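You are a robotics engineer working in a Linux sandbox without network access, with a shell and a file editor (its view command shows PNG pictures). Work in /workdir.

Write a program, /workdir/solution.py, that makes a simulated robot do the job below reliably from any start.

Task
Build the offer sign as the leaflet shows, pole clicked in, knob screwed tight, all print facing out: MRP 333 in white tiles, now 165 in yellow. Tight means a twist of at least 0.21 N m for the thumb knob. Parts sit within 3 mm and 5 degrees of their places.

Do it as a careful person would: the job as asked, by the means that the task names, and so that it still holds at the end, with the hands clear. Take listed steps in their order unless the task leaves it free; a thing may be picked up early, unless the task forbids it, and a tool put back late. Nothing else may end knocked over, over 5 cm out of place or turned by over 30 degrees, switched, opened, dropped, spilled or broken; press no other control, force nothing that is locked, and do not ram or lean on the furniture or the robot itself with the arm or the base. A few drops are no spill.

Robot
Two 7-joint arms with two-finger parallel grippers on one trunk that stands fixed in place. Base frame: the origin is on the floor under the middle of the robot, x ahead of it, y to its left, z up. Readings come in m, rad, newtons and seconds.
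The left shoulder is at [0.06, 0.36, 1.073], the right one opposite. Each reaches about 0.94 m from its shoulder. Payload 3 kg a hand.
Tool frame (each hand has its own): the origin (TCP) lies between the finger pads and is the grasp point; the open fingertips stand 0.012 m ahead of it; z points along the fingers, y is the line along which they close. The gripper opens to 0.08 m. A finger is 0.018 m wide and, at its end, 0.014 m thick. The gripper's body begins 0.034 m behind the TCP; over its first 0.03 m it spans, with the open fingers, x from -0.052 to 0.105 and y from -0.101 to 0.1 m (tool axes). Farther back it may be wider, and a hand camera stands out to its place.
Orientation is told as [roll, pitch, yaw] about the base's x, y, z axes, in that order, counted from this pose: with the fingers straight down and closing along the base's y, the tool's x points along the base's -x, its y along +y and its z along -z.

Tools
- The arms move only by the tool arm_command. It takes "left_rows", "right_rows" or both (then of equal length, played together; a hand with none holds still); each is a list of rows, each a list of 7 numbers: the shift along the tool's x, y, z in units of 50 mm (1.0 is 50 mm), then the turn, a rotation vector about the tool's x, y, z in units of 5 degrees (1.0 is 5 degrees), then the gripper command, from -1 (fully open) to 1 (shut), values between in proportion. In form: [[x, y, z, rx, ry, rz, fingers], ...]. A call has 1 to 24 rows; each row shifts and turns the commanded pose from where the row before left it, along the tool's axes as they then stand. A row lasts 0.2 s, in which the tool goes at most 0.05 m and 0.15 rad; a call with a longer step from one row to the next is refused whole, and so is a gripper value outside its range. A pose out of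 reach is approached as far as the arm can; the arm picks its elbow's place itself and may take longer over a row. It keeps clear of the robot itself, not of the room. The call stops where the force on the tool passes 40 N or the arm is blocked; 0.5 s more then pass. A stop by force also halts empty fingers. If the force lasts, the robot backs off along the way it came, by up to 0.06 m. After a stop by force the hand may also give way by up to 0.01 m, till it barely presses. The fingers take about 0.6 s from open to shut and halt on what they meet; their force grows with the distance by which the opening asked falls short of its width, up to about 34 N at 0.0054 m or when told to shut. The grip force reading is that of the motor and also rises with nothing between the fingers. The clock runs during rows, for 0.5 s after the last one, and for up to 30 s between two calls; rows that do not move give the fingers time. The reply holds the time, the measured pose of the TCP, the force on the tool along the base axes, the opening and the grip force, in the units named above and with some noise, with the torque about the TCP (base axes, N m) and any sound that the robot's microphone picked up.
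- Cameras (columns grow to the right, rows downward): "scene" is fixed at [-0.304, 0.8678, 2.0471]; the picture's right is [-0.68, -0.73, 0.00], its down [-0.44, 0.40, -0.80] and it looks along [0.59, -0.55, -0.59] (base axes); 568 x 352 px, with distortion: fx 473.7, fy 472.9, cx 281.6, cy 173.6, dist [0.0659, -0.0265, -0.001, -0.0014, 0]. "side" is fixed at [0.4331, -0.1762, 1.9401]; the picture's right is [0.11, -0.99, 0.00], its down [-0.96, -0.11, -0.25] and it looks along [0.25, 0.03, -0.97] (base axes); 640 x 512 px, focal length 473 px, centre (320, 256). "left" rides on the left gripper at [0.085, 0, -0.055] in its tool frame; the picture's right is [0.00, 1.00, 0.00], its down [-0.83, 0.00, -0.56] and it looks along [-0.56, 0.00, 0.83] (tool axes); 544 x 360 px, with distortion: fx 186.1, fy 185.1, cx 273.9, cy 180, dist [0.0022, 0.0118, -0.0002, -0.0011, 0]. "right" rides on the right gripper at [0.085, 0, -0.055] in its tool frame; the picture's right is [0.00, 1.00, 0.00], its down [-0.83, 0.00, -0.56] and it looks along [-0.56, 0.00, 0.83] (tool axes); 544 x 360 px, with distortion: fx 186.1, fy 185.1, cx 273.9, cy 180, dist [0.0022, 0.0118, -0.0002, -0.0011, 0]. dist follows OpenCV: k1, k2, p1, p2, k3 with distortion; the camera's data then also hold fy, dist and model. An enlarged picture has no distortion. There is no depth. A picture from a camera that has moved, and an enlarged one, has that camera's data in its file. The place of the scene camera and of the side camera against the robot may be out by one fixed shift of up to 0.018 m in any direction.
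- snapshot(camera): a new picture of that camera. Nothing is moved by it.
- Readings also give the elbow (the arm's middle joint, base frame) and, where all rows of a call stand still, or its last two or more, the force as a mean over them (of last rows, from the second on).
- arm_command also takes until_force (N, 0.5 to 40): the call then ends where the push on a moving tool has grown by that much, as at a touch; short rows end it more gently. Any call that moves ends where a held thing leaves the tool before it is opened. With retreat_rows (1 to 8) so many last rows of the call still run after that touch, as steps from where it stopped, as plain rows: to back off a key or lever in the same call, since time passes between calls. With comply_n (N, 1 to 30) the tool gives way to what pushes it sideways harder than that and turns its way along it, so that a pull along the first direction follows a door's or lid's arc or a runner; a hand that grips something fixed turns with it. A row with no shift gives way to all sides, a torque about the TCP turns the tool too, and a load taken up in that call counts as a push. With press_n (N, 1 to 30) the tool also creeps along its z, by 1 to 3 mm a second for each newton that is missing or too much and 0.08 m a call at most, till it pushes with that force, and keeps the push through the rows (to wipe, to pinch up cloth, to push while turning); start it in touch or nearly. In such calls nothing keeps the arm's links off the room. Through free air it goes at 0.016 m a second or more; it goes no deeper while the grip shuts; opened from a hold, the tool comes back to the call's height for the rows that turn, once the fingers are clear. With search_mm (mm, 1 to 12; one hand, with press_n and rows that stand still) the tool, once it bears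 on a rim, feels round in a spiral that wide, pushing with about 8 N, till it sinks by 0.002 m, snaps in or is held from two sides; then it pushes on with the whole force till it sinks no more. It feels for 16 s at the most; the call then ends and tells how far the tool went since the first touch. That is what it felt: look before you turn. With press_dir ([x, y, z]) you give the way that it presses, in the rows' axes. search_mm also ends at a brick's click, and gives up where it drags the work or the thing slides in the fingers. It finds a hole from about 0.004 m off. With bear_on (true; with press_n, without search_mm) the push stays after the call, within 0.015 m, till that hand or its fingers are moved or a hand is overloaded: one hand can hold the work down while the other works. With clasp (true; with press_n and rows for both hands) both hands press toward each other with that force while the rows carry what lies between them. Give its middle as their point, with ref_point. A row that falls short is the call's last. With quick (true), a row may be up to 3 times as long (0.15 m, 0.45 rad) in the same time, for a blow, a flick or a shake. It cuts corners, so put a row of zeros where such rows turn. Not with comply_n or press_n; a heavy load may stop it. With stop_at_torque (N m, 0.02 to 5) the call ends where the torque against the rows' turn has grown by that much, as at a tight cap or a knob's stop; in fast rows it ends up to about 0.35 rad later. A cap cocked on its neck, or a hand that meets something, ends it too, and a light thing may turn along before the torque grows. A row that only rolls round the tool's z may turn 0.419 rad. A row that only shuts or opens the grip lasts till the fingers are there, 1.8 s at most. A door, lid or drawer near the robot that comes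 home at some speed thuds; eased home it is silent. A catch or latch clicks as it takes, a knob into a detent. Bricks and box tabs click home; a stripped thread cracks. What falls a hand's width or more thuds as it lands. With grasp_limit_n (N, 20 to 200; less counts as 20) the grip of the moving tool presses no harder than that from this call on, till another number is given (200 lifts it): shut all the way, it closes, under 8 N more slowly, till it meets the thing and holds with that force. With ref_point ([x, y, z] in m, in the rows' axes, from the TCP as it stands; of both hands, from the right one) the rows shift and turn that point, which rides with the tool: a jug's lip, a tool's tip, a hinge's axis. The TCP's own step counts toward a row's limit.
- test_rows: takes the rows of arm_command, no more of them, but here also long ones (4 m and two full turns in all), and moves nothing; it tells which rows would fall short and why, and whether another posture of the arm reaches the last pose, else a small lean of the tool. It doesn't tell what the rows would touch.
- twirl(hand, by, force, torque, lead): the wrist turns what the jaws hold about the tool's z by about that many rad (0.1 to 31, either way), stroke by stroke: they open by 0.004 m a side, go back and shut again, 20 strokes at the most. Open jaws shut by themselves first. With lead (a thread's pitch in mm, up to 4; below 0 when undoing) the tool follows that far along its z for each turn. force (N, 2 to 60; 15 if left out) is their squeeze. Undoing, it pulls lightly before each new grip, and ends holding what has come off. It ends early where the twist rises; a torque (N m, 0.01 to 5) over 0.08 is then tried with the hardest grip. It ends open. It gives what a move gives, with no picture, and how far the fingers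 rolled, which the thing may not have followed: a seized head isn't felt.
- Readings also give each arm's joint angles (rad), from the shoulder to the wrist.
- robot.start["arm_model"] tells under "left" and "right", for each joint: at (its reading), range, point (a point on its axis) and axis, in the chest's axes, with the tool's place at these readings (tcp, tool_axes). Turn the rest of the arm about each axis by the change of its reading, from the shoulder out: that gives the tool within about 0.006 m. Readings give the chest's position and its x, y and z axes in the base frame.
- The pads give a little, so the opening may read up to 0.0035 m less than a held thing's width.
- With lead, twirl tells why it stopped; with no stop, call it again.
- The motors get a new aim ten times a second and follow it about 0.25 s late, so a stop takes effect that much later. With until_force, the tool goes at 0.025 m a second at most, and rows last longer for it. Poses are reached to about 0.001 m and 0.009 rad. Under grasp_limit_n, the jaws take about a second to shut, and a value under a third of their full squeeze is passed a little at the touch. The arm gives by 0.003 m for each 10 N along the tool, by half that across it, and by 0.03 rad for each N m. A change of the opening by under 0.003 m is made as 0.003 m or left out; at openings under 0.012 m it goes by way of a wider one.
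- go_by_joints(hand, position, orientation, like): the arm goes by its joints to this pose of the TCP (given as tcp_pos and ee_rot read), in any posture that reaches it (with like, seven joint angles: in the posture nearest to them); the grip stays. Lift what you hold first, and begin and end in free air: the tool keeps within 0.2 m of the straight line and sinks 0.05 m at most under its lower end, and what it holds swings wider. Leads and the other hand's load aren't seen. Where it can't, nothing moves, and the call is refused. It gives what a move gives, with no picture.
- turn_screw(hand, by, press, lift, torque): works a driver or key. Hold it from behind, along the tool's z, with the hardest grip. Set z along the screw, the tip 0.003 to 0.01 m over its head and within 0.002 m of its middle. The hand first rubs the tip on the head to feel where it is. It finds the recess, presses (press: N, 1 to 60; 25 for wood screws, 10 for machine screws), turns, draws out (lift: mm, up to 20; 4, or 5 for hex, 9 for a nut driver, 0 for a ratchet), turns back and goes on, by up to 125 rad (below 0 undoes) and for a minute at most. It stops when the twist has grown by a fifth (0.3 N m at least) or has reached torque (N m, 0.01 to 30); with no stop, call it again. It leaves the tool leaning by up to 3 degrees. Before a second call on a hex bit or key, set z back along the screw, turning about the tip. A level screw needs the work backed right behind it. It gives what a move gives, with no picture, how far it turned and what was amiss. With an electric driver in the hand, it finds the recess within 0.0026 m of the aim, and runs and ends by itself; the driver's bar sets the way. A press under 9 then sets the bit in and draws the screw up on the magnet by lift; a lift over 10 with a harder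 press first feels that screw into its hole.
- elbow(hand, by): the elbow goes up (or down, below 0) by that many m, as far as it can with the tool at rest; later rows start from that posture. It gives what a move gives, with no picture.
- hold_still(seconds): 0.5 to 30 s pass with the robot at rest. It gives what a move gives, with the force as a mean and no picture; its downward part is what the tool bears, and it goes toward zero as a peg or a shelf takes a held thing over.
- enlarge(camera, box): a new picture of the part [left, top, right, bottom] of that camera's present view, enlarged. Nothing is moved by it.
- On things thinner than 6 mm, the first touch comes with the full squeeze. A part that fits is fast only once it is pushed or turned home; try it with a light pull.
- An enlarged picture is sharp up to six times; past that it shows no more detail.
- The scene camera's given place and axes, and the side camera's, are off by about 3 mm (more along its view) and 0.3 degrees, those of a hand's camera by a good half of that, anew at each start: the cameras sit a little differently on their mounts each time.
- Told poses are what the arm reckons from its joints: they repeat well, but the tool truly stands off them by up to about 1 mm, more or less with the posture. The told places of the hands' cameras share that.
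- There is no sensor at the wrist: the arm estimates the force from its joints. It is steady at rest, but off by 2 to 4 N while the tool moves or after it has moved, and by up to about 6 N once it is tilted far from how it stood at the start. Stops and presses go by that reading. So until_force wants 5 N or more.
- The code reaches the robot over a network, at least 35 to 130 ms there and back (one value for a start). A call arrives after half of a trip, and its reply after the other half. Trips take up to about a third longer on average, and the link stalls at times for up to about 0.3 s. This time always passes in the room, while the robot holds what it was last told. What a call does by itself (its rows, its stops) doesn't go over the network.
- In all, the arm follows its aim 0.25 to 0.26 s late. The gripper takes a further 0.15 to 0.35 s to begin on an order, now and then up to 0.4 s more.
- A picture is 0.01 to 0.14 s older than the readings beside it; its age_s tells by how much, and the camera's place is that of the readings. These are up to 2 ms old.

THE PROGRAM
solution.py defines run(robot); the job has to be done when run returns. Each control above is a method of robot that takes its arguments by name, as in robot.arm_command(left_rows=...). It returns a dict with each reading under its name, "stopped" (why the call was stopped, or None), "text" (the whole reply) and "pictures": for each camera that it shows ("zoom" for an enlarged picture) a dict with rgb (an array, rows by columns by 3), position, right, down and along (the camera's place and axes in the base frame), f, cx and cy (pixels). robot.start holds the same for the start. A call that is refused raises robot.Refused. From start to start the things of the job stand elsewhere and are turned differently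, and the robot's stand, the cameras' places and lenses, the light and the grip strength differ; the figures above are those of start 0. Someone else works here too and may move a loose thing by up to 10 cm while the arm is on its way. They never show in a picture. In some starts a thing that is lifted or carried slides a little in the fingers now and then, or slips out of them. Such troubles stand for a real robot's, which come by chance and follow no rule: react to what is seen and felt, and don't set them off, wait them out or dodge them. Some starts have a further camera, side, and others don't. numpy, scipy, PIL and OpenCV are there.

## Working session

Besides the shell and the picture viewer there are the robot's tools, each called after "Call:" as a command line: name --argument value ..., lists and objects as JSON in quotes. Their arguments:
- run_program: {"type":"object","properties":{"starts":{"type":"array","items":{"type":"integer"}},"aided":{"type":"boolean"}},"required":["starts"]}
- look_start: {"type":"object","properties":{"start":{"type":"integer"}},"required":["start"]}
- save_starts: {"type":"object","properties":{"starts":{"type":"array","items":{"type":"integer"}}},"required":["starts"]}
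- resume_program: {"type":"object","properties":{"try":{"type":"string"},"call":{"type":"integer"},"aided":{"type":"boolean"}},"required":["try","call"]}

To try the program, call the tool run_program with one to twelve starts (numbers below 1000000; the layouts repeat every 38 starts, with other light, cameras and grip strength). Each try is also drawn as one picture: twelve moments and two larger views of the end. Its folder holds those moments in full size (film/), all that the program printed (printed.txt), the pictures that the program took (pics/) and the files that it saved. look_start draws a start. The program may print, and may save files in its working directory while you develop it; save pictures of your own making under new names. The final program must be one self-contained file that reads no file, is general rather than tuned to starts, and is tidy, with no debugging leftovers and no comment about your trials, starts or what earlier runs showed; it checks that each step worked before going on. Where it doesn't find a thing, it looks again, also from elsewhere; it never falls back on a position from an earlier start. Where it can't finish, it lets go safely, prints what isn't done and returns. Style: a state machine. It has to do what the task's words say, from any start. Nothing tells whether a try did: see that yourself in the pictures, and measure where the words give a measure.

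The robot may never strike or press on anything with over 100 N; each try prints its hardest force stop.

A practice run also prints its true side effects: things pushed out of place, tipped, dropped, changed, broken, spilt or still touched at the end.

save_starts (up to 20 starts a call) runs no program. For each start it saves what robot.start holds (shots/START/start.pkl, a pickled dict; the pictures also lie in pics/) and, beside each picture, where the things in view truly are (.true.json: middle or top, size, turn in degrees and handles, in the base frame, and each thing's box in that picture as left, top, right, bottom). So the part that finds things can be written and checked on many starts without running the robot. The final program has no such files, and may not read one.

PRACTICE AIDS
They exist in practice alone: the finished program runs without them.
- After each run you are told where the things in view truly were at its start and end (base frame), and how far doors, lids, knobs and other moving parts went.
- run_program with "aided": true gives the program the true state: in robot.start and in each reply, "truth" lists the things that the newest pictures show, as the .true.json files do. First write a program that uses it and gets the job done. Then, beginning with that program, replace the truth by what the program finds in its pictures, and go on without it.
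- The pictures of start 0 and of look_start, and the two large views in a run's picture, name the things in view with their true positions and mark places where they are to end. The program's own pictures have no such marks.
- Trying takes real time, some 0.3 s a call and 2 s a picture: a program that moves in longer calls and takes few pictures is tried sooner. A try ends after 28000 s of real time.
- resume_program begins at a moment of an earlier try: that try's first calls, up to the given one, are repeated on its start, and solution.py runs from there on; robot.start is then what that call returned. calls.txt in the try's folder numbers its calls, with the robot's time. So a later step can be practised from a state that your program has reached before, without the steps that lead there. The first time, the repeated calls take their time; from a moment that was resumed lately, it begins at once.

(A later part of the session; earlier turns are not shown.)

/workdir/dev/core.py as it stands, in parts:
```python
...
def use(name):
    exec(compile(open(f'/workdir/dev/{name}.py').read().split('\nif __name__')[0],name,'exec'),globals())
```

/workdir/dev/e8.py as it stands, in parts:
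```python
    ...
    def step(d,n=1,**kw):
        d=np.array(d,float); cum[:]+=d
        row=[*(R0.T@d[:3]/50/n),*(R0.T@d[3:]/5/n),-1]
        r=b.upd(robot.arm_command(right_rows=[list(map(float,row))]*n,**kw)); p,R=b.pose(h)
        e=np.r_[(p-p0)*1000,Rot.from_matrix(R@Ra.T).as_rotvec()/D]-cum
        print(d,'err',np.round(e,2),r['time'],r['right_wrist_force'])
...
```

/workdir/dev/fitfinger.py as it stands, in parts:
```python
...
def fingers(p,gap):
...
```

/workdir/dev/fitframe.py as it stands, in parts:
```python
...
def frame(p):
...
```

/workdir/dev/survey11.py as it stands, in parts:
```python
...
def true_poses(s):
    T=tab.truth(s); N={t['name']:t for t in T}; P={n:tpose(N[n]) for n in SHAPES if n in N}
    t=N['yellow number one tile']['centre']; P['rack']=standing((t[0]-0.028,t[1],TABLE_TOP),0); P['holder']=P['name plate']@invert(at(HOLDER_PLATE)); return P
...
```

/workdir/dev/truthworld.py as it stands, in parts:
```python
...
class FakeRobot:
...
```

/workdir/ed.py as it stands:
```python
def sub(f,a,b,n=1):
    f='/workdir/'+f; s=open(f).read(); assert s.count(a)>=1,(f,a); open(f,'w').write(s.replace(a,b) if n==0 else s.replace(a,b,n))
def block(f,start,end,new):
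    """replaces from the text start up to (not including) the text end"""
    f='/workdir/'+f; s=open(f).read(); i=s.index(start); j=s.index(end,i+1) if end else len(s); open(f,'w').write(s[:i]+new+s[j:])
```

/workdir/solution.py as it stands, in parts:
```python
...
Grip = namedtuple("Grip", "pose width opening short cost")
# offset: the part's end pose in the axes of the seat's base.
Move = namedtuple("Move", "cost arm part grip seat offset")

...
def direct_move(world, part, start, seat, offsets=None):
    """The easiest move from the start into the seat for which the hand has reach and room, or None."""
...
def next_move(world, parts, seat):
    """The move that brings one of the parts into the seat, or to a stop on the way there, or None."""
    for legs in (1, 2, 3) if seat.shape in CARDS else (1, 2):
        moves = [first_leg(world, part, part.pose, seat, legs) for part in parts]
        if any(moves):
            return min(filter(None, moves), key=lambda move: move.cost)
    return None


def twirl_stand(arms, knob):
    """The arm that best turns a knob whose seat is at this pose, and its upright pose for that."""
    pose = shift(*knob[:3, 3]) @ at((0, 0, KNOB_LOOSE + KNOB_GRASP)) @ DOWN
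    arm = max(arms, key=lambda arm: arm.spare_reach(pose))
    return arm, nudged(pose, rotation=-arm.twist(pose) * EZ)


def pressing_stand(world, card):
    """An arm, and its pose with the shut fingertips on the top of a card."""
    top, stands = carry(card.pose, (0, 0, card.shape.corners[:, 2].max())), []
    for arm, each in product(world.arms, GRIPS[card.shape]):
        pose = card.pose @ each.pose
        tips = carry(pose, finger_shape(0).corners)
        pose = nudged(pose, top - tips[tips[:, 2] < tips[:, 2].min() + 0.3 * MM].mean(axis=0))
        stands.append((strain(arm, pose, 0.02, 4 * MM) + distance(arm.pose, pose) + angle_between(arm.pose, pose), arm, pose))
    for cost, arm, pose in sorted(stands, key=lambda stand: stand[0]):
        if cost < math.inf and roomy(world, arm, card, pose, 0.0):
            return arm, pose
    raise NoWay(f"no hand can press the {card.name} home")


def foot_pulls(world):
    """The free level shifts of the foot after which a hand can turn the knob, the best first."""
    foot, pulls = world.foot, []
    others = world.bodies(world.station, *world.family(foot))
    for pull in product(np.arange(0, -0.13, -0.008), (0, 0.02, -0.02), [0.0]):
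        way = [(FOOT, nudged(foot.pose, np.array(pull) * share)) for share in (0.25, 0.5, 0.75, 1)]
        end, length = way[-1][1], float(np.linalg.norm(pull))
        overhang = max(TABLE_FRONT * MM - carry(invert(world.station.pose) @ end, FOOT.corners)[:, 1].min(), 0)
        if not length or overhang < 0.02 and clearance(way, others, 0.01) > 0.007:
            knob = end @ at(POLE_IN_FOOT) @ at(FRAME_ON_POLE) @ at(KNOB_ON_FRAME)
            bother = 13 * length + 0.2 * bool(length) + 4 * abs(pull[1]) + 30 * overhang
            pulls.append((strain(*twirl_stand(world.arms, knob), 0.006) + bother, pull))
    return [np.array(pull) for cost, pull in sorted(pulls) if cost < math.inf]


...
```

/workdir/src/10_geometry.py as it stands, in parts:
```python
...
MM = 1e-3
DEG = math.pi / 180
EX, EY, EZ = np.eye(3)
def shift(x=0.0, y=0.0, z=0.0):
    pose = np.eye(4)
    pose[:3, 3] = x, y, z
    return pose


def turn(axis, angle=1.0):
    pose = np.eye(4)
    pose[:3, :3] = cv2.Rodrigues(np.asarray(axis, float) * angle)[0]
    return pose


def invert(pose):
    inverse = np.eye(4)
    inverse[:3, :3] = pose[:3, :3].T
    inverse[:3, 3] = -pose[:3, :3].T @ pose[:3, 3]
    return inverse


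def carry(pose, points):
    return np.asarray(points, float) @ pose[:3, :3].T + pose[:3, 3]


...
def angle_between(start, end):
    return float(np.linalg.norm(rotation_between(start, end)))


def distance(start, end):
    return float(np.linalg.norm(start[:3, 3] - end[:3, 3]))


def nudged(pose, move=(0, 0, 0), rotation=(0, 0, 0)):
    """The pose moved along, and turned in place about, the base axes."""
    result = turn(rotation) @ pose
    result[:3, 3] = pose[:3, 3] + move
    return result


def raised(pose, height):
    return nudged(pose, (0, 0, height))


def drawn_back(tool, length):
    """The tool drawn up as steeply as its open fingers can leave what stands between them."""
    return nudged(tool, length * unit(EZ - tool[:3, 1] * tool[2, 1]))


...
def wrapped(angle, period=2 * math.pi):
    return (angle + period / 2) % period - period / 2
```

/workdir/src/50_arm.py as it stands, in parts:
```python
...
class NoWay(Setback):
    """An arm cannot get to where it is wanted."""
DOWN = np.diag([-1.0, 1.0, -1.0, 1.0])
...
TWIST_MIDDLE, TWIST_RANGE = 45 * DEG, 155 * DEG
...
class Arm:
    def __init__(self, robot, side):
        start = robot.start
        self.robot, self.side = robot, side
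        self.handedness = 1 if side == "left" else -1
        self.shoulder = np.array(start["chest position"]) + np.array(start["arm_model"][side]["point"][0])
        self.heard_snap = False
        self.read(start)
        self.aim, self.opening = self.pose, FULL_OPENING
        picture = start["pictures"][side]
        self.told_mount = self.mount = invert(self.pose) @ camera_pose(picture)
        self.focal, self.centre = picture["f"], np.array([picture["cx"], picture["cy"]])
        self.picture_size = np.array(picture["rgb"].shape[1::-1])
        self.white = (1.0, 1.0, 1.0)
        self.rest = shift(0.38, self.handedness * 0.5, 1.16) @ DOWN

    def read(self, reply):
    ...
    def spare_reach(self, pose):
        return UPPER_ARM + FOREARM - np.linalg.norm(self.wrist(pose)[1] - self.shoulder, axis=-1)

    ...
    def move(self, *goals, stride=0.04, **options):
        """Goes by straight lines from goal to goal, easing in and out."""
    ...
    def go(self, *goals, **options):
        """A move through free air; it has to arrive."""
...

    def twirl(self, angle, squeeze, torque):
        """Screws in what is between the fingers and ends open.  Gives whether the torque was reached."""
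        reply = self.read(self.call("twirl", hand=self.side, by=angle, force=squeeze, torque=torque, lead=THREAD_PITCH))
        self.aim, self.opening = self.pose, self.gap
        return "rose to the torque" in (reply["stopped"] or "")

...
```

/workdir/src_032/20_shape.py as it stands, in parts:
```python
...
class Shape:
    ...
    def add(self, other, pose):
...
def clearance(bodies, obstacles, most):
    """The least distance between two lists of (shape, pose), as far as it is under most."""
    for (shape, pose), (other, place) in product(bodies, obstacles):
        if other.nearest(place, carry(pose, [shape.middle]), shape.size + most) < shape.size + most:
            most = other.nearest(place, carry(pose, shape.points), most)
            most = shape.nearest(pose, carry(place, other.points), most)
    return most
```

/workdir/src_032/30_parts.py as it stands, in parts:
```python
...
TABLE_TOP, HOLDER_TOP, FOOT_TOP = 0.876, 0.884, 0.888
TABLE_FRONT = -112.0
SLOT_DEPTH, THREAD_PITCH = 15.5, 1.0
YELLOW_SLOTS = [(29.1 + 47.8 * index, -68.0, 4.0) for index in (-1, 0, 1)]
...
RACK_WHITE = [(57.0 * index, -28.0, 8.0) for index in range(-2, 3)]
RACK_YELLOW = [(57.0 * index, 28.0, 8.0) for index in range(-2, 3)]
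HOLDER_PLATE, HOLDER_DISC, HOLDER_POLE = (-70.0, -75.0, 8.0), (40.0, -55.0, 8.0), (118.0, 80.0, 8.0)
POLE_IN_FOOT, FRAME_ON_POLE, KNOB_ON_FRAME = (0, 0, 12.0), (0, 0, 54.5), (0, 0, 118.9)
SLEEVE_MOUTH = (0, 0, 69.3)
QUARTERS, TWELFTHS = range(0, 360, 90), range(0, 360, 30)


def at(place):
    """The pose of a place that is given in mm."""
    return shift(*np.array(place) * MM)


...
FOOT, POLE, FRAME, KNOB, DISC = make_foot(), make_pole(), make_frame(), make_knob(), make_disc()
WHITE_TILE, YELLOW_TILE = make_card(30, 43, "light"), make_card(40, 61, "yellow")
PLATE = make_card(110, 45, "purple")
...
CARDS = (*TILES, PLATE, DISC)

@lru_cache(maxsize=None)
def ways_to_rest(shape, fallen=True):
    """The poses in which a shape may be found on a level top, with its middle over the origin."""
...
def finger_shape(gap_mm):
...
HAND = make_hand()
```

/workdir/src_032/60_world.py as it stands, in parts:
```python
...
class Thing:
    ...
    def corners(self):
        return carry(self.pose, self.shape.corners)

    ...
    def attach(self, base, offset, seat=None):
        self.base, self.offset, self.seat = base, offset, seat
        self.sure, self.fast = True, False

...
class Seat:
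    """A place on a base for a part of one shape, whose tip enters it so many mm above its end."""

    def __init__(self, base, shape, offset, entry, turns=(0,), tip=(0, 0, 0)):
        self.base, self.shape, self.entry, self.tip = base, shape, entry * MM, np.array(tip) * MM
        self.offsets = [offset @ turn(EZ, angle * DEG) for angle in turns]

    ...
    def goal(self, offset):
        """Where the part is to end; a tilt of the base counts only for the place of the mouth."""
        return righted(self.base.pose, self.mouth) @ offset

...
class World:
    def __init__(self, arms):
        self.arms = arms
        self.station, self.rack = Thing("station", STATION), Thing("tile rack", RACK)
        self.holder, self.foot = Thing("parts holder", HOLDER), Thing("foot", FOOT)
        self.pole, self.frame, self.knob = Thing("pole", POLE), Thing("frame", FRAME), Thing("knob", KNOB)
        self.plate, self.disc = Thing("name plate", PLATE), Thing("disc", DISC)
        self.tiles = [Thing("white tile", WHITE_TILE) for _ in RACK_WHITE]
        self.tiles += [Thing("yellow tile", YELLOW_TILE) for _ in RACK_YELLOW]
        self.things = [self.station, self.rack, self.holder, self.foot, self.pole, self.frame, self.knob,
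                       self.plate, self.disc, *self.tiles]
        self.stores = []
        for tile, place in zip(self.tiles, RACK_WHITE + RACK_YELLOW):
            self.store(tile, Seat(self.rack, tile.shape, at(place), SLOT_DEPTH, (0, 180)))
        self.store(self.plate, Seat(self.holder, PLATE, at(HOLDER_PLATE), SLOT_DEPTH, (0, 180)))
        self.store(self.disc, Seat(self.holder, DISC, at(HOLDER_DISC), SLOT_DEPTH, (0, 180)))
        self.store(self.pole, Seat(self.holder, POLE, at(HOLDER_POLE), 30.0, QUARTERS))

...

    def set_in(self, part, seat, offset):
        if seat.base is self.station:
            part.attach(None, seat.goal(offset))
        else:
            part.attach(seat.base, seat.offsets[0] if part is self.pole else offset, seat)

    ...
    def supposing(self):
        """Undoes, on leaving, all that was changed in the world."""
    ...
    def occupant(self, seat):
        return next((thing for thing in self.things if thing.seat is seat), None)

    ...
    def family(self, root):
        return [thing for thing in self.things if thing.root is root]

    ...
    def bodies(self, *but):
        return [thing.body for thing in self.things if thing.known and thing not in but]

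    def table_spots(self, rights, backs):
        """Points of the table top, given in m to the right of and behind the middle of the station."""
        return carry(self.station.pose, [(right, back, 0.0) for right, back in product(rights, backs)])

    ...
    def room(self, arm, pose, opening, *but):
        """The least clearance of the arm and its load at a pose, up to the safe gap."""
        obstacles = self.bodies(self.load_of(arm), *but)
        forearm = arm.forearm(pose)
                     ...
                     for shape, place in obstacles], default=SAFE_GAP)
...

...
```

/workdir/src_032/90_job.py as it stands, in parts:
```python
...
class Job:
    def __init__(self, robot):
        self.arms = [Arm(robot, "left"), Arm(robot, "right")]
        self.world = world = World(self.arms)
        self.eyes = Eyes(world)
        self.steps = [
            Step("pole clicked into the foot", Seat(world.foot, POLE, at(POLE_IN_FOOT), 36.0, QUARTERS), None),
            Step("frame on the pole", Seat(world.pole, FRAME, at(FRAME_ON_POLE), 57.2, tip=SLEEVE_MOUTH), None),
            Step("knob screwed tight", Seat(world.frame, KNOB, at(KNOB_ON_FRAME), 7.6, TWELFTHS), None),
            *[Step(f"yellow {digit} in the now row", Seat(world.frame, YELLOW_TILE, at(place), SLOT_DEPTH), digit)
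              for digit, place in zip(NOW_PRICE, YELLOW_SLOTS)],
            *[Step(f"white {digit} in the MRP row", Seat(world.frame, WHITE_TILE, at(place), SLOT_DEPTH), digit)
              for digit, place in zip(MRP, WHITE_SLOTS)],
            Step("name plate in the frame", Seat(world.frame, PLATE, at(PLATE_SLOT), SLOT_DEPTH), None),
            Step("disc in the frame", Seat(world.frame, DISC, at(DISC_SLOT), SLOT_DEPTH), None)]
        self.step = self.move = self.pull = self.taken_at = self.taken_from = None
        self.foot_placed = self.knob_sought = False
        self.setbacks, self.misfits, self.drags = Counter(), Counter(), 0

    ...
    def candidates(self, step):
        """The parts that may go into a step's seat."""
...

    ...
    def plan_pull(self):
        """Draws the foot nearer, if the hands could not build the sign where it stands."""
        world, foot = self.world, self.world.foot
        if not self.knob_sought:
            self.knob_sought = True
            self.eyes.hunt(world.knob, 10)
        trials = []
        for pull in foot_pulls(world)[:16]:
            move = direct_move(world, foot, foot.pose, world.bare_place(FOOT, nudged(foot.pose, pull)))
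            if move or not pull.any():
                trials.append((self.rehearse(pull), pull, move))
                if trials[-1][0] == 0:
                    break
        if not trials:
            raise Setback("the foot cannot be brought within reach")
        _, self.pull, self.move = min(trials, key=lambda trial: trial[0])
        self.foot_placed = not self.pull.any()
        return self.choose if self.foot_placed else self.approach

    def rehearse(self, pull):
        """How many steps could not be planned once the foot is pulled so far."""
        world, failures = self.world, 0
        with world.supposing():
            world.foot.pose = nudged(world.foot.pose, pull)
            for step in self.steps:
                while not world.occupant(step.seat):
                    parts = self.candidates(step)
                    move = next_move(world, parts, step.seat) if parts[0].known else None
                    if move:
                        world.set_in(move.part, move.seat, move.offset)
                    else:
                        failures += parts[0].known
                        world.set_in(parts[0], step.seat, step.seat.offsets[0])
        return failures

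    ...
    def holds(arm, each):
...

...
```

```bash
cd /workdir && cat > src/65_grips.py <<'E'


# ---------------------------------------------------------------------------
# Grips: the usual ones, and makeshifts for parts that have fallen.
# ---------------------------------------------------------------------------

RELEASE, MAKESHIFT = 9 * MM, 2.5
KNOB_GRASP, KNOB_LOOSE = 21.0, 6.0
ALL_ROUND = range(-180, 180, 15)

# pose: the tool in the part's axes.  short: how far above the end of a slot the part has to be let go.
# feel: how far past the pose the fingertips feel for what the part lies on.
Grip = namedtuple("Grip", "pose width opening cost short feel")


def grip(point, spin, lean, width, opening, cost=0.0, back=0.0, roll=0.0, short=0.0, feel=0.0):
    """With no spin or roll the fingers close along the part's x, and the camera and the lean are to its front."""
    pose = at(point) @ turn(EY, roll * DEG) @ turn(EZ, spin * DEG) @ turn(EX, lean * DEG)
    pose = pose @ turn(EZ, math.pi / 2) @ DOWN @ at((0, 0, -back))
    return Grip(pose, width * MM, opening * MM, cost, short * MM, feel * MM)


def tip_depth(lean):
    """How many mm the fingertips reach below the TCP when the fingers lean by so many degrees."""
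    sine, cosine = abs(math.sin(lean * DEG)), math.cos(lean * DEG)
    return max(5.5 * sine + 12 * cosine, 8.9 * sine + 9.3 * cosine)


def edge_grips(width, height, opening):
    """A tile in a row is held by the upper ends of its sides, so that the fingers clear its neighbours."""
    return [grip((0, 2.5 - 12 * math.sin(lean * DEG), height - 8 + tip_depth(lean)), 0, lean, width - 1, opening,
                 (abs(lean - 28) - lean) / 100, short=9) for lean in (28, 21, 35, 42, 49)]


def face_grips(point, cost=0.0, back=0.0, leans=range(-45, 46, 9), short=0.0):
    """A card is pinched by its faces, with the TCP drawn back from the point along the fingers."""
    return [grip(point, spin, way * lean, 3.5, 16, cost, back, short=short)
            for spin, way in ((90, 1), (270, -1)) for lean in leans]


def knob_grips():
    """Round its head: from above, from the side of the boss, or with the very tips of the fingers."""
    above = [((0, 0, KNOB_GRASP), lean, 0, 0.0) for lean in (0, 10, 20, 27, 34, 40)]
    aside = [((0, 0, 17), lean, 2.5, 0.2) for lean in (40, 50)]
    below = [((0, 0, 11), lean, 2.5, 0.2) for lean in (130, 140)]
    tips = [((0, 0, 17), lean, 8, 0.8) for lean in (30, 35, 40, 45, 52, 59)]
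    return [grip(point, 0, side * lean, 27.2, 46, cost, back)
            for point, lean, back, cost in above + aside + below + tips for side in {1, -1}]


def tip_grips(x, z, roll, width, thickness=3.8, cost=0.0):
    """A part that lies flat is taken across its width with the fingertips."""
    grips = []
    for face, tilt, (spin, way) in product((1, -1), (0, 20, -20, 31, -31, 38, -38, 46, -46), ((0, 1), (180, -1))):
        point = (x, face * (thickness / 2 - 1.6 - tip_depth(tilt)), z)
        grips.append(grip(point, spin, way * face * (90 - tilt), width - 1, min(width + 9, 79.5), MAKESHIFT + cost,
                          roll=roll, short=9 * (thickness < 5), feel=3))
    return grips


def card_makeshifts(width, height):
    """Across a card that lies flat, and by the faces at any corner or side of one that stands or leans."""
    grips = []
    for span, length, roll in ((width, height, 0), (height, width, 90)):
        for inset, cost in ((length / 2, 0.0), (11, 0.1), (1.5, 0.5)) if span < 72 else ():
            for along in {length / 2 - inset, inset - length / 2}:
                grips += tip_grips(*((along, height / 2) if roll else (0, height / 2 + along)), roll, span, cost=cost)
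    for x, z in set(product((-1, 0, 1), repeat=2)) - {(0, 0)}:
        leans = [lean for lean in ALL_ROUND if abs(wrapped(lean * DEG - math.atan2(x, z))) < 62 * DEG]
        grips += face_grips((x * (width / 2 - 3), 0, height / 2 + z * (height / 2 - 3)), MAKESHIFT, leans=leans, short=9)
    return grips


GRIPS = {
    FOOT: [grip((0, 0, 40), spin, lean, 25.5, 50) for spin in (0, 90, 270) for lean in range(-30, 31, 10)],
    POLE: [grip((0, 0, 158), 0, lean, 16, 40) for lean in range(-40, 41, 10)],
    FRAME: [grip((0, 0, 110), 180, lean, 23.7, 46) for lean in (-17, -9, 0, 10, 20)]
           + [grip((0, 0, 110), 0, lean, 23.7, 46, 0.6) for lean in (17, 9, 0, -10, -20)]
           + [grip((0, -6.8, 112), spin, lean, 37.3, 56, 0.8) for spin in (90, 270) for lean in range(-27, 28, 9)],
    KNOB: knob_grips(),
    YELLOW_TILE: edge_grips(40, 61, 42.7) + face_grips((0, 0, 58), 0.5),
    WHITE_TILE: edge_grips(30, 43, 38) + face_grips((0, 0, 42), 0.5),
    PLATE: [each for x in (0, 12, -12, 25, -25, -38) for each in face_grips((x, 0, 42), abs(x) / 100)],
    DISC: face_grips((0, 0, 55), back=16),
}
MAKESHIFTS = {
    POLE: [each for z, cost in ((125, 0.0), (158, 0.1), (85, 0.1), (50, 0.3)) for each in tip_grips(0, z, 0, 17, 16, cost)],
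    FRAME: [grip(point, spin, lean, width, width + 18, MAKESHIFT + cost) for spin in (0, 180) for lean in ALL_ROUND
            for point, width, cost in (((0, 0, 110), 23.7, 0.0), ((0, 3, 85), 23.7, 0.0), ((-105.5, -63, 26), 2.9, 1.0),
                                       ((-105.5, -4, 40), 2.9, 1.0), ((105.5, -4, 40), 2.9, 1.0))],
    KNOB: [grip((0, 0, 17), 0, lean, 27.2, 42, MAKESHIFT, back) for lean in ALL_ROUND for back in (1, 8)],
    YELLOW_TILE: card_makeshifts(40, 61),
    WHITE_TILE: card_makeshifts(30, 43),
    PLATE: card_makeshifts(110, 45),
    DISC: [each for roll in (0, 22, -22, 44, -44) for each in tip_grips(0, 55, roll, 72, cost=abs(roll) / 100)]
          + face_grips((0, 0, 55), MAKESHIFT, 27, range(-135, 136, 15), 9) + face_grips((0, 0, 4), MAKESHIFT, 0, range(120, 241, 15)),
}
E
cat > src/67_plans.py <<'E'


# ---------------------------------------------------------------------------
# Plans: which arm moves a part with which grip, and where it stops on the way.
# ---------------------------------------------------------------------------

MOST_LEAN, MOST_CHECKS = 61 * DEG, 2500

# offset: the part's end pose in the axes of the seat's base.
Move = namedtuple("Move", "cost arm part grip seat offset")


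def strain(arm, poses, rise, least_spare=10 * MM, most_cant=0.12):
    """How hard it is for the arm to stand at each pose and to rise from it; infinite where it cannot."""
    lean, cant, twist = np.arccos(np.clip(-poses[..., 2, 2], -1, 1)), abs(poses[..., 2, 1]), abs(arm.twist(poses))
    spare = np.minimum(arm.spare_reach(poses), arm.spare_reach(shift(z=rise) @ poses))
    cost = 12 * np.maximum(0.04 - spare, 0) + np.maximum(twist - TWIST_RANGE + 0.3, 0) + 0.02 * twist + 0.3 * lean + cant
    for failed in arm.failures:
        there = np.linalg.norm(poses[..., :3, 3] - failed[:3, 3], axis=-1) < 0.02
        cost = cost + 0.6 * (there & (np.sum(poses[..., :3, :3] * failed[:3, :3], axis=(-1, -2)) > 1 + 2 * math.cos(8 * DEG)))
    lowest = poses[..., 2, 3] + (poses[..., 2, :3] @ HAND.corners.T).min(axis=-1)
    able = (lean < MOST_LEAN) & (cant < most_cant) & (spare > least_spare) & (twist < TWIST_RANGE) & (lowest > TABLE_TOP)
    return np.where(able, cost, np.inf)


def roomy(world, arm, pose, opening, *but):
    """Whether the hand has room at this pose, and on its way there from above."""
    return all(world.room(arm, drawn_back(pose, length), opening, *but) > 0.4 * MM for length in (0, 0.012, 0.025))


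class Relay:
    """The ways to hand a part on from seat to seat, up to the last one.

    Its tables hold the cost of taking the part and of putting it down, by place, arm, grip and spin.
    Place 0 is where the part is.  Whether the hand has room is checked only along the cheapest way."""

    def __init__(self, world, part, seats, grips):
        self.world, self.part, self.seats = world, part, [None, *seats]
        holder = part.base if part.base in world.arms else None
        self.grips = [holder.grip._replace(pose=invert(part.offset), cost=0.0), *grips] if holder else grips
        self.spins = np.array(spins_of(part.shape))
        self.places = np.array([part.pose, *(seat.goal(seat.offsets[0]) for seat in seats)])
        self.tools = self.places[:, None, None] @ self.spins @ np.array([each.pose for each in self.grips])[:, None]
        put = np.stack([strain(arm, self.tools, seats[-1].entry + 0.012) for arm in world.arms], axis=1)
        take = put.copy()
        take[0] = [strain(arm, self.tools[0], part.lift, 4 * MM, 0.6) for arm in world.arms]
        take += 1 + np.array([each.cost for each in self.grips])[:, None]
        put[0] = take[-1] = np.inf
        self.tables, self.checked = {"take": take, "put": put}, set()
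        if holder:
            in_hand = (0, world.arms.index(holder), 0, 0)
            take[0], take[in_hand] = np.inf, 0.0
            self.checked.add(("take", in_hand))

    def cheapest(self):
        """The cost of the cheapest way, and its entries in the tables."""
        take, put = self.tables["take"], self.tables["put"]
        takes, puts = take.min(axis=3), put.min(axis=3)
        ahead, before = np.r_[np.full(len(take) - 1, np.inf), 0.0], None
        while not np.array_equal(ahead, before):
            onward = puts + ahead[:, None, None]
            totals = takes + onward.min(axis=0)
            ahead, before = np.minimum(ahead, totals.min(axis=(1, 2))), ahead
        place, entries = 0, []
        while 0 < ahead[place] < np.inf:
            hand = np.unravel_index(totals[place].argmin(), totals[place].shape)
            entries.append(("take", (place, *hand, take[place][hand].argmin())))
            place = onward[(slice(None), *hand)].argmin()
            entries.append(("put", (place, *hand, put[place][hand].argmin())))
        return ahead[0], entries

    def has_room(self, kind, index):
        place, arm, number, spin = index
        each = self.grips[number]
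        short = min(each.short, self.seats[place].entry) if kind == "put" else 0.0
        with self.world.supposing():
            self.part.attach(None, raised(self.places[place], short))
            return roomy(self.world, self.world.arms[arm], raised(self.tools[place, number, spin], short),
                         each.opening if kind == "take" else each.width + RELEASE)

    def first_move(self):
        for _ in range(MOST_CHECKS):
            cost, entries = self.cheapest()
            if not entries:
                break
            unchecked = [entry for entry in (entries[0], *entries[:0:-1]) if entry not in self.checked]
            if not unchecked:
                (_, arm, number, taken), (place, _, _, put) = entries[0][1], entries[1][1]
                each, seat = self.grips[number], self.seats[place]
                return Move(cost, self.world.arms[arm], self.part, each._replace(pose=self.spins[taken] @ each.pose),
                            seat, seat.offsets[0] @ self.spins[put] @ invert(self.spins[taken]))
            kind, index = unchecked[0]
            self.checked.add((kind, index))
            if not self.has_room(kind, index):
                self.tables[kind][index] = np.inf
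        return None


def store_stops(world, part):
    """The free places in the holders in which a part can wait to be taken anew."""
    shape, stands = part.shape, [((0, 0, 0), 0)]
    base, places = {WHITE_TILE: (world.rack, RACK_WHITE + RACK_YELLOW), YELLOW_TILE: (world.rack, RACK_YELLOW),
                    PLATE: (world.holder, [HOLDER_PLATE]), DISC: (world.holder, [HOLDER_DISC, HOLDER_PLATE]),
                    POLE: (world.holder, [HOLDER_POLE])}.get(shape, (None, []))
    if shape is PLATE:
        stands += [((55, 0, 22.5), 90), ((-55, 0, 22.5), -90)]
    seats = [Seat(base, shape, at(place) @ turn(EZ, spin) @ turn(EY, roll * DEG) @ invert(at(tip)),
                  SOCKET_DEPTH if shape is POLE else SLOT_DEPTH, tip)
             for place, (tip, roll), spin in product(places, stands, (0, math.pi) if shape in CARDS else (0,))]
    return [seat for seat in seats if world.clear_for(part, seat.goal(seat.offsets[0]), base)]


def table_stops(world, part):
    """Ways to lay a part down on the freest spots of the table: one for each arm, and one for both."""
    others = world.bodies(part, world.station)
    spots = world.table_spots(np.arange(-0.3, 0.9, 0.04), (-0.055, -0.015, 0.025))
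    gaps = np.array([clearance([(KNOB, shift(*spot))], others, part.shape.size + 0.05) for spot in spots])
    spans = [np.linalg.norm(spots - arm.shoulder, axis=1) for arm in world.arms]
    chosen = {np.argmax(gaps - 0.25 * span) for span in (*spans, np.maximum(*spans) * 2)}
    poses = [shift(*spots[index]) @ rest for index in chosen for rest in ways_to_rest(part.shape)]
    return [world.bare_place(part.shape, pose) for pose in poses if world.clear_for(part, raised(pose, 6 * MM))]


def next_move(world, parts, seat, makeshift=True):
    """The move that brings one of the parts into the seat, or to a stop on the way there, or None."""
    usual = GRIPS[seat.shape]
    stages = [(usual, []), (usual, [table_stops if seat.shape is KNOB else store_stops])]
    if makeshift:
        stages.append((usual + MAKESHIFTS[seat.shape], [store_stops, table_stops]))
    for grips, kinds in stages:
        moves = [Relay(world, part, [*(stop for kind in kinds for stop in kind(world, part)), seat], grips).first_move()
                 for part in parts]
        if any(moves):
            return min(filter(None, moves), key=lambda move: move.cost)
    return None


def twirl_stand(arms, knob):
    """The arm that best turns a knob whose seat is at this pose, and its upright pose for that."""
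    pose = shift(*knob[:3, 3]) @ at((0, 0, KNOB_LOOSE + KNOB_GRASP)) @ DOWN
    arm = max(arms, key=lambda arm: arm.spare_reach(pose))
    return arm, nudged(pose, rotation=-arm.twist(pose) * EZ)


def pressing_stand(world, card):
    """An arm, and its pose with the shut fingertips on the top of a card."""
    top, stands = carry(card.pose, (0, 0, card.shape.corners[:, 2].max())), []
    for arm, each in product(world.arms, GRIPS[card.shape]):
        pose = card.pose @ each.pose
        tips = carry(pose, finger_shape(0).corners)
        pose = nudged(pose, top - tips[tips[:, 2] < tips[:, 2].min() + 0.3 * MM].mean(axis=0))
        stands.append((strain(arm, pose, 0.02, 4 * MM) + distance(arm.pose, pose) + angle_between(arm.pose, pose), arm, pose))
    for cost, arm, pose in sorted(stands, key=lambda stand: stand[0]):
        if cost < math.inf and roomy(world, arm, pose, 0.0, card):
            return arm, pose
    raise NoWay(f"no hand can press the {card.name} home")


def foot_pulls(world):
    """The free level shifts of the foot after which a hand can turn the knob, the best first."""
    foot, pulls = world.foot, []
    others = world.bodies(world.station, *world.family(foot))
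    for pull in product(np.arange(0, -0.13, -0.008), (0, 0.02, -0.02), [0.0]):
        way = [(FOOT, nudged(foot.pose, np.array(pull) * share)) for share in (0.25, 0.5, 0.75, 1)]
        end, length = way[-1][1], float(np.linalg.norm(pull))
        overhang = max(TABLE_FRONT * MM - carry(invert(world.station.pose) @ end, FOOT.corners)[:, 1].min(), 0)
        if not length or overhang < 0.02 and clearance(way, others, 0.01) > 0.007:
            knob = end @ at(POLE_IN_FOOT) @ at(FRAME_ON_POLE) @ at(KNOB_ON_FRAME)
            bother = 13 * length + 0.2 * bool(length) + 4 * abs(pull[1]) + 30 * overhang
            pulls.append((float(strain(*twirl_stand(world.arms, knob), 0.006)) + bother, pull))
    return [np.array(pull) for cost, pull in sorted(pulls) if cost < math.inf]
E
python3 - <<'E'
from ed import *
sub('src/30_parts.py','SLOT_DEPTH, THREAD_PITCH = 15.5, 1.0','SLOT_DEPTH, SOCKET_DEPTH, THREAD_PITCH = 15.5, 30.0, 1.0')
sub('src/30_parts.py','QUARTERS, TWELFTHS = range(0, 360, 90), range(0, 360, 30)\n','')
sub('src/30_parts.py','''@lru_cache(maxsize=None)
def ways_to_rest''','''def spins_of(shape):
    """The turns about its z that leave a shape as it is."""
    return [turn(EZ, angle * DEG) for angle in range(0, 360, {KNOB: 15, POLE: 90}.get(shape, 360))]


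@lru_cache(maxsize=None)
def ways_to_rest''')
sub('src/50_arm.py','self.heard_snap = False\n','self.heard_snap, self.grip, self.failures = False, None, []\n')
sub('src/50_arm.py','''    def twirl(self''','''    def holds(self):
        """Whether the fingers stand as far apart as their grip wants."""
        return abs(self.gap - self.grip.width) < min(2.5 * MM, self.grip.width / 2)

    def twirl(self''')
sub('src/60_world.py','entry, turns=(0,), tip=(0, 0, 0)):','entry, tip=(0, 0, 0)):')
sub('src/60_world.py','[offset @ turn(EZ, angle * DEG) for angle in turns]','[offset @ spin for spin in spins_of(shape)]')
block('src/60_world.py','        self.stores = []','    def set_in','''        stored = [(tile, self.rack, place) for tile, place in zip(self.tiles, RACK_WHITE + RACK_YELLOW)]
        stored += [(self.plate, self.holder, HOLDER_PLATE), (self.disc, self.holder, HOLDER_DISC),
                   (self.pole, self.holder, HOLDER_POLE)]
        for part, base, place in stored:
            part.attach(base, at(place), Seat(base, part.shape, at(place), SOCKET_DEPTH if part is self.pole else SLOT_DEPTH))

    def bare_place(self, shape, pose):
        """A place on the table, as a seat."""
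        return Seat(self.station, shape, invert(self.station.pose) @ pose, 0.0)

    def clear_for(self, part, pose, *but):
        """Whether a part at this pose would stand clear of the other things."""
        return clearance([(part.shape, pose)], self.bodies(part, *but), 5 * MM) == 5 * MM

''')
E
sed -n 1,200p src/30_parts.py | grep -n "def ways_to_rest" -A16
```

```text
160:def ways_to_rest(shape, fallen=True):
161-    """The poses in which a shape may be found on a level top, with its middle over the origin."""
162-    all_round = range(0, 360, 15)
163-    if shape is KNOB:
164-        ways = [(0, 0), (180, 0), *product([90] * fallen, range(0, 360, 20))]
165-    elif shape in CARDS:
166-        ways = product([90, -90], all_round)
167-    elif shape is POLE:
168-        ways = product([90], all_round)
169-    else:
170-        ways = product([0], range(-30, 31, 15) if shape in (RACK, HOLDER) else all_round)
171-    poses = [standing((0, 0, 0), heading * DEG) @ turn(EX, tumble * DEG) for tumble, heading in ways]
172-    return [nudged(pose, -np.append(carry(pose, shape.middle)[:2], carry(pose, shape.corners)[:, 2].min()))
173-            for pose in poses]
174-
175-
176-def finger_marks(gap):
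```

```bash
cd /workdir && python3 - <<'E'
from ed import *
f='src/90_job.py'
sub(f,'at(POLE_IN_FOOT), 36.0, QUARTERS)','at(POLE_IN_FOOT), 36.0)')
sub(f,'at(KNOB_ON_FRAME), 7.6, TWELFTHS)','at(KNOB_ON_FRAME), 7.6)')
sub(f,'move = direct_move(world, foot, foot.pose, world.bare_place(FOOT, nudged(foot.pose, pull)))','move = Relay(world, foot, [world.bare_place(FOOT, nudged(foot.pose, pull))], GRIPS[FOOT]).first_move()')
sub(f,'move = next_move(world, parts, step.seat) if parts[0].known else None','move = next_move(world, parts, step.seat, makeshift=False) if parts[0].known else None')
E
cat > dev/plan38.py <<'E'
exec(open('/workdir/dev/core.py').read()); use('survey11')
def job_of(s):
    P=true_poses(s); j=Job(FakeRobot(s)); w=j.world; w.station.pose=w.rack.pose=P['rack']; w.holder.pose=P['holder']@shift(0,0,.0005)
    w.foot.pose=P['sign foot']; w.frame.pose=P['sign frame']; k=P['thumb knob'][:3,3]
    w.knob.pose=shift(k[0],k[1],k[2])@shift(0,0,0)@ways_to_rest(KNOB)[1 if s in (14,31) else 0]
    for t,d in zip(w.tiles,'3832357186'): t.digit=d
    return j
def desc(p,start):
    z=(start@p.grip.pose)[:3,2]; return '%s%2.0f/%.1f%s'%(p.arm.side[0].upper(),math.degrees(math.acos(min(1,-z[2]))),p.cost,'M' if p.grip.cost>2 else 'e' if p.grip.short>.008 else ' ')
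if __name__=='__main__':
  for s in map(int,sys.argv[1:]):
    t0=time.time(); j=job_of(s); w=j.world; arms=j.arms
    j.knob_sought=True; j.plan_pull(); d=j.pull; P=1; w.foot.pose=nudged(w.foot.pose,d); t1=time.time()
    out=['%2d d%3.0f,%3.0f%s tw%s'%(s,-d[0]/MM,d[1]/MM,'' if P else '!',twirl_stand(arms,w.foot.pose@at((0,0,12+54.5+118.9)))[0].side[0])]
    for st in j.steps:
        while not w.occupant(st.seat):
            m=next_move(w,j.candidates(st),st.seat)
            if not m: out.append('--NONE--'); j.candidates(st)[0].attach(st.seat.base,st.seat.offsets[0],st.seat); break
            out.append(desc(m,m.part.pose)+('' if m.seat is st.seat else '>'))
            w.set_in(m.part,m.seat,m.offset)
    print(' '.join(out),'%.0f+%.0fs'%(t1-t0,time.time()-t1),flush=True)
E
export OMP_NUM_THREADS=1 OPENBLAS_NUM_THREADS=1; (python3 dev/plan38.py $(seq 0 18) > v/p1.txt 2>&1 &  python3 dev/plan38.py $(seq 19 37) > v/p2.txt 2>&1; wait); cat v/p1.txt v/p2.txt
```

```text
 0 d 48,  0 twr R20/1.2  R17/1.3  R10/1.1  L28/1.1e L 0/2.6 > L28/1.1e L28/1.1e L28/1.1e R28/1.1e R35/1.1e R18/1.3  R 0/1.1  1+1s
 1 d 56,  0 twr R10/1.1  R 9/1.2  R27/1.4  L28/1.1e L 0/2.6 > L28/1.1e L28/1.1e L28/1.1e L28/1.1e L28/1.1e R18/1.2  R 0/1.0  1+1s
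 2 d 64,  0 twl R20/1.2  R17/1.4  R20/1.2  L28/1.1e L 0/2.6 > L28/1.1e L28/1.1e L28/1.1e L28/1.1e L 0/2.6 > L28/1.1e R27/1.8  R27/1.6  8+1s
 3 d 88,  0 twr R20/1.2  R 9/1.2  R10/1.1  L28/1.1e L 0/2.6 > L28/1.1e L28/1.1e L28/1.1e L28/1.1e L 0/2.6 > L28/1.1e R18/1.2  R 0/1.1  1+1s
 4 d 48,  0 twl R20/1.3  R17/1.4  R27/1.4  L28/1.1e L 0/2.6 > L28/1.1e L28/1.1e L28/1.1e L28/1.1e L28/1.1e R27/1.4  R 9/1.2  1+1s
 5 d 56,  0 twr R10/1.1  R 9/1.2  R40/2.4  L28/1.1e L 0/2.6 > L28/1.1e L28/1.1e L28/1.1e L28/1.1e L28/1.1e R18/1.2  R 0/1.0  9+3s
 6 d 16,  0 twl R30/1.3  R18/2.3  R20/1.6  L28/1.0e L42/1.2e L28/1.0e L28/1.0e L28/1.0e L28/1.1e L 9/1.4  R18/1.2  1+0s
 7 d -0,  0 twl R10/1.2  R17/1.3  R10/1.2  L28/1.1e L42/1.2e L28/1.1e L28/1.1e L28/1.1e L28/1.1e L 0/1.0  R18/1.2  1+0s
 8 d -0,  0 twr R10/1.1  R 9/1.2  R10/1.1  L28/1.1e L28/1.1e L28/1.1e L28/1.1e L28/1.1e L28/1.1e L 9/1.1  R 0/1.0  0+0s
 9 d 40,  0 twr R10/1.1  R 9/1.2  R10/1.1  L28/1.1e R42/1.2e L49/1.3e R28/1.1e R28/1.1e L28/2.1e> R28/1.1e R18/1.3  R 0/1.2  1+0s
10 d -0,  0 twl R20/1.2  R17/1.3  L 0/1.0  L28/1.1e L42/1.2e L28/1.0e L28/1.0e L28/1.1e L28/1.1e L 0/1.0  R 9/1.1  0+0s
11 d -0,  0 twr R10/1.1  R 0/1.8  R10/1.1  L28/1.1e L35/1.1e L28/1.1e L28/1.1e R28/1.1e R28/1.1e R 9/1.2  R 0/1.0  0+0s
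12 d 80,  0 twl R20/1.3  R17/1.5  R20/1.2  L28/1.1e L 0/2.6 > L28/1.1e L28/1.1e L28/1.1e L28/1.1e L 0/2.6 > L28/1.1e R27/1.5  R18/1.2  1+1s
13 d 64,  0 twr R20/1.2  R 9/1.3  R10/1.1  L28/1.1e L 0/2.6 > L28/1.1e L28/1.1e L28/1.1e L28/1.1e L28/1.1e R18/1.2  R 0/1.0  1+1s
14 d -0,  0 twl R20/1.2  R17/1.5  --NONE-- L28/1.1e L 0/2.6 > L28/1.1e L28/1.1e L28/1.1e L28/1.1e L28/1.1e L 0/1.0  L18/1.2  16+1s
15 d -0,  0 twl R10/1.1  R17/1.3  R10/1.1  L28/1.1e L 0/2.6 > L28/1.1e L28/1.1e L28/1.1e L28/1.1e R28/1.1e L 0/1.0  R18/1.2  1+1s
16 d 32,  0 twr R20/1.2  R 9/1.2  R27/1.6  L28/1.1e L 0/2.6 > L28/1.1e L49/1.3e L35/1.1e R35/1.1e R35/1.1e R18/1.3  R 0/1.2  1+1s
17 d  8,  0 twl R20/1.2  R17/1.5  R20/1.2  L28/1.1e L28/1.1e L28/1.1e L28/1.1e L28/1.1e L28/1.1e L 0/1.0  L27/1.3  0+0s
18 d -0,  0 twl R20/1.3  L10/1.7  R20/1.2  L28/1.1e L28/1.1e L28/1.0e L28/1.0e L28/1.1e L28/1.1e L 0/1.0  R 9/1.1  0+0s
19 d 56, 20 twl R30/1.4  R17/1.6  R40/2.1  L28/1.1e L 0/2.6 > L28/1.1e L28/1.1e L28/1.1e L28/1.1e L 0/2.6 > L28/1.1e R27/1.7  R18/1.3  2+1s
20 d 64,  0 twr R20/1.2  R 9/1.2  --NONE-- L28/1.1e L 0/2.6 > L28/1.1e L28/1.1e L28/1.1e L28/1.1e L35/1.1e R18/1.2  R 0/1.0  17+1s
21 d -0,  0 twr R 0/1.0  R 0/1.1  R10/1.1  L28/1.1e L28/1.1e L28/1.1e L28/1.1e L28/1.1e R28/1.1e R 0/1.0  R 0/1.0  1+0s
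22 d 16,  0 twl R20/1.3  R17/1.3  R20/1.2  L28/1.1e L28/1.1e L28/1.1e L28/1.1e L28/1.1e L28/1.1e L 0/1.0  R 9/1.1  0+0s
23 d 72,-20 twr R20/1.2  R17/1.3  R10/1.1  L28/1.1e L 0/2.6 > L28/1.1e L28/1.1e L28/1.1e L28/1.1e L 0/2.6 > L28/1.1e R18/1.2  R 0/1.1  1+1s
24 d -0,  0 twl R 0/1.0  R 0/1.1  R20/1.2  L28/1.1e L28/1.1e L28/1.1e L28/1.0e L28/1.1e L28/1.1e R 0/1.0  R 0/1.0  1+0s
25 d 32,  0 twl R10/1.1  R 9/1.3  R10/1.1  L28/1.1e L 0/2.6 > L28/1.1e L28/1.1e L28/1.1e L28/1.1e L28/1.1e R18/1.3  R 0/1.1  1+1s
26 d 40,  0 twr R10/1.1  R 9/1.2  R10/1.1  L28/1.1e R42/1.2e L28/1.1e L28/1.1e L28/1.1e R28/1.1e R18/1.3  R 9/1.1  1+0s
27 d -0,  0 twr R 0/1.0  R 0/1.1  R10/1.1  L28/1.1e L28/1.1e L28/1.1e L28/1.1e L28/1.1e R28/1.1e R 0/1.0  R 0/1.0  1+0s
28 d 64,-20 twr R20/1.2  R 9/1.2  R10/1.1  L28/1.1e L 0/2.6 > L28/1.1e L28/1.1e L28/1.1e L28/1.1e L 0/2.6 > L28/1.1e R18/1.2  R 0/1.1  1+1s
29 d 40,  0 twr R20/1.2  R 9/1.2  R10/1.1  L28/1.1e L 0/2.6 > L28/1.1e L28/1.1e L28/1.1e L28/1.1e R42/1.2e R18/1.3  R 0/1.1  1+1s
30 d -0,  0 twl R20/1.2  R17/1.3  R20/1.2  L28/1.1e L 0/2.6 > L28/1.1e L28/1.1e L28/1.1e L28/1.1e L28/1.1e L 0/1.0  L18/1.2  1+1s
31 d 16,  0 twl R20/1.3  R17/1.4  --NONE-- L28/1.1e L 0/2.6 > L28/1.1e L28/1.1e L28/1.1e L28/1.1e L28/1.1e L18/1.2  R36/1.4  16+1s
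32 d 48,  0 twl R20/1.3  R17/1.5  R20/1.2  L28/1.1e L 0/2.6 > L28/1.1e L28/1.1e L28/1.1e L28/1.1e L 0/2.6 > L28/1.1e R27/1.5  R18/1.2  1+1s
33 d112,  0 twl R30/1.4  R17/1.6  R20/1.2  L28/1.1e L 0/2.6 > L28/1.1e L28/1.1e L28/1.0e L28/1.1e L 0/2.6 > L28/1.1e R27/1.6  R18/1.2  15+1s
34 d -0,  0 twl R 0/1.0  R 0/1.1  L 0/1.0  L28/1.1e L28/1.1e L28/1.1e L28/1.1e L28/1.1e L28/1.1e L 0/1.0  R 0/1.0  1+0s
35 d 40,  0 twr R10/1.1  R 9/1.2  R10/1.1  L28/1.1e R35/1.1e L49/1.3e R28/1.1e R28/1.1e L28/2.1e> R28/1.1e R27/1.3  R 0/1.2  1+0s
36 d -0,  0 twr R 0/1.0  R 0/1.1  R 0/1.0  L28/1.1e L28/1.1e L28/1.1e L28/1.1e L28/1.1e R28/1.1e R 0/1.0  R 0/1.0  0+0s
37 d -0,  0 twr R 0/1.0  R 0/1.1  R 0/1.0  L28/1.1e L 0/2.6 > L28/1.1e L28/1.1e L28/1.1e L28/1.1e R28/1.1e R 0/1.0  R 0/1.0  1+1s
```

```bash
cd /workdir && cat > dev/why.py <<'E'
exec(open('/workdir/dev/core.py').read()); use('plan38')
def upto(s,n,pull=None):
    j=job_of(s); w=j.world; j.knob_sought=True
    if pull is None: j.plan_pull(); pull=j.pull
    w.foot.pose=nudged(w.foot.pose,pull)
    for st in j.steps[:n]: w.set_in(j.candidates(st)[0],st.seat,st.seat.offsets[0])
    return j
def blame(w,arm,pose,opening):
    out=[]
    for t in w.things:
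        if t.known:
            r=min(w.room(arm,drawn_back(pose,l),opening,*[u for u in w.things if u is not t]) for l in(0,.012,.025))
            if r<.4*MM: out.append('%s %.1f'%(t.name,r/MM))
    return out
def explain(j,part,seat,grips,stops):
    w=j.world; r=Relay(w,part,[*stops,seat],grips); n0={k:np.isfinite(t).sum(axis=(1,2,3)) for k,t in r.tables.items()}
    m=r.first_move(); print('move',m and m.cost,'checks',len(r.checked))
    for k,t in r.tables.items(): print(k,n0[k],'\n ->',np.isfinite(t).sum(axis=(1,2,3)))
    return r
if __name__=='__main__':
  for s in map(int,sys.argv[1:]):
    j=upto(s,2,np.array([-.016,0,0])); w=j.world; st=table_stops(w,w.knob); print(s,'knob',w.knob.pose[:3,3],[ (x.goal(x.offsets[0])[:3,3]) for x in st[::20]])
    r=explain(j,w.knob,j.steps[2].seat,GRIPS[KNOB],st)
    r=Relay(w,w.knob,[j.steps[2].seat],GRIPS[KNOB]); t=r.tables['take'][0]
    for i in sorted(zip(*np.nonzero(np.isfinite(t))),key=lambda i:t[i])[:60:6]:
        print(i,'%.2f'%t[i],blame(w,w.arms[i[0]],r.tools[0,i[1],i[2]],.046))
E
python3 dev/why.py 14 31 20 2>&1 | cut -c1-200
```

```text
14 knob [ 0.66 -0.38  0.9 ] [array([0.58, 0.01, 0.88]), array([0.57, 0.65, 0.88]), array([ 0.58, -0.43,  0.88])]
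move None checks 0
take [ 21 725  42  12  12  12   7   7  11  10  10  10  11  10  10   9  11   7   7  12  12 382  22   1   6   6   6   6   6   6   6   5   5   6   6   6   6   6   6   6   1 376  21   6   1   1   6   6   
   6   6   6   6   5   5   6   6   6   6   6   6   0] 
 -> [ 21 725  42  12  12  12   7   7  11  10  10  10  11  10  10   9  11   7   7  12  12 382  22   1   6   6   6   6   6   6   6   5   5   6   6   6   6   6   6   6   1 376  21   6   1   1   6   6   6
   6   6   6   6   5   5   6   6   6   6   6   6   0]
put [  0 725  42  12  12  12   7   7  11  10  10  10  11  10  10   9  11   7   7  12  12 382  22   1   6   6   6   6   6   6   6   5   5   6   6   6   6   6   6   6   1 376  21   6   1   1   6   6   6
   6   6   6   6   5   5   6   6   6   6   6   6 637] 
 -> [  0 725  42  12  12  12   7   7  11  10  10  10  11  10  10   9  11   7   7  12  12 382  22   1   6   6   6   6   6   6   6   5   5   6   6   6   6   6   6   6   1 376  21   6   1   1   6   6   6
   6   6   6   6   5   5   6   6   6   6   6   6 637]
(np.int64(1), np.int64(18), np.int64(21)) 1.41 []
(np.int64(1), np.int64(18), np.int64(0)) 1.42 []
(np.int64(1), np.int64(18), np.int64(15)) 1.44 []
(np.int64(1), np.int64(18), np.int64(7)) 1.46 []
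31 knob [ 0.73 -0.45  0.9 ] [array([ 0.62, -0.  ,  0.88]), array([0.64, 0.59, 0.89]), array([ 0.64, -0.48,  0.89])]
move None checks 0
take [ 17 670  32  10  11  11   6   7   9   7   6   4   7   7  10   7   6  11  11 368  21   1   6   6   6   6   6   6   6   5   4   5   5   6   6   6   6   6   1 379  22   6   1   1   6   6   6   6   
   6   6   5   5   6   6   6   6   6   6   0] 
 -> [ 17 670  32  10  11  11   6   7   9   7   6   4   7   7  10   7   6  11  11 368  21   1   6   6   6   6   6   6   6   5   4   5   5   6   6   6   6   6   1 379  22   6   1   1   6   6   6   6   6
   6   6   5   5   6   6   6   6   6   6   0]
put [  0 670  32  10  11  11   6   7   9   7   6   4   7   7  10   7   6  11  11 368  21   1   6   6   6   6   6   6   6   5   4   5   5   6   6   6   6   6   1 379  22   6   1   1   6   6   6   6   6
   6   6   5   5   6   6   6   6   6   6 474] 
 -> [  0 670  32  10  11  11   6   7   9   7   6   4   7   7  10   7   6  11  11 368  21   1   6   6   6   6   6   6   6   5   4   5   5   6   6   6   6   6   1 379  22   6   1   1   6   6   6   6   6
   6   6   5   5   6   6   6   6   6   6 474]
(np.int64(1), np.int64(18), np.int64(20)) 1.41 ['parts holder -6.3']
(np.int64(1), np.int64(18), np.int64(5)) 1.45 []
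(np.int64(1), np.int64(18), np.int64(4)) 1.54 ['station -27.3']
20 knob [ 0.98 -0.44  0.88] [array([0.67, 0.49, 0.88]), array([ 0.68, -0.58,  0.88]), array([0.68, 0.02, 0.88])]
move None checks 7
take [  7 365  21   6   6   6   6   6   6   6   5   4   4   4   5   6   6   6   6   1   1 346  17   0   1   5   6   6   6   4   2   2   1   3   6   6   6   6   6   5   5 584  27  10  10  11   6   6   
   6   6   2   2   3   7   6   6   4   6  11  10   0] 
 -> [  0 365  21   6   6   6   6   6   6   6   5   4   4   4   5   6   6   6   6   1   1 346  17   0   1   5   6   6   6   4   2   2   1   3   6   6   6   6   6   5   5 584  27  10  10  11   6   6   7
   6   6   2   2   3   7   6   6   4   6  11  10   0]
put [  0 365  21   6   6   6   6   6   6   6   5   4   4   4   5   6   6   6   6   1   1 346  17   0   1   5   6   6   6   4   2   2   1   3   6   6   6   6   6   5   5 584  27  10  10  11   6   6   7
   6   6   2   2   3   7   6   6   4   6  11  10 331] 
 -> [  0 365  21   6   6   6   6   6   6   6   5   4   4   4   5   6   6   6   6   1   1 346  17   0   1   5   6   6   6   4   2   2   1   3   6   6   6   6   6   5   5 584  27  10  10  11   6   6   7
   6   6   2   2   3   7   6   6   4   6  11  10 331]
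(np.int64(1), np.int64(15), np.int64(11)) 1.90 ['parts holder -16.4', 'name plate -4.2', 'disc -21.9']
(np.int64(1), np.int64(27), np.int64(12)) 2.52 ['disc -13.2']
```

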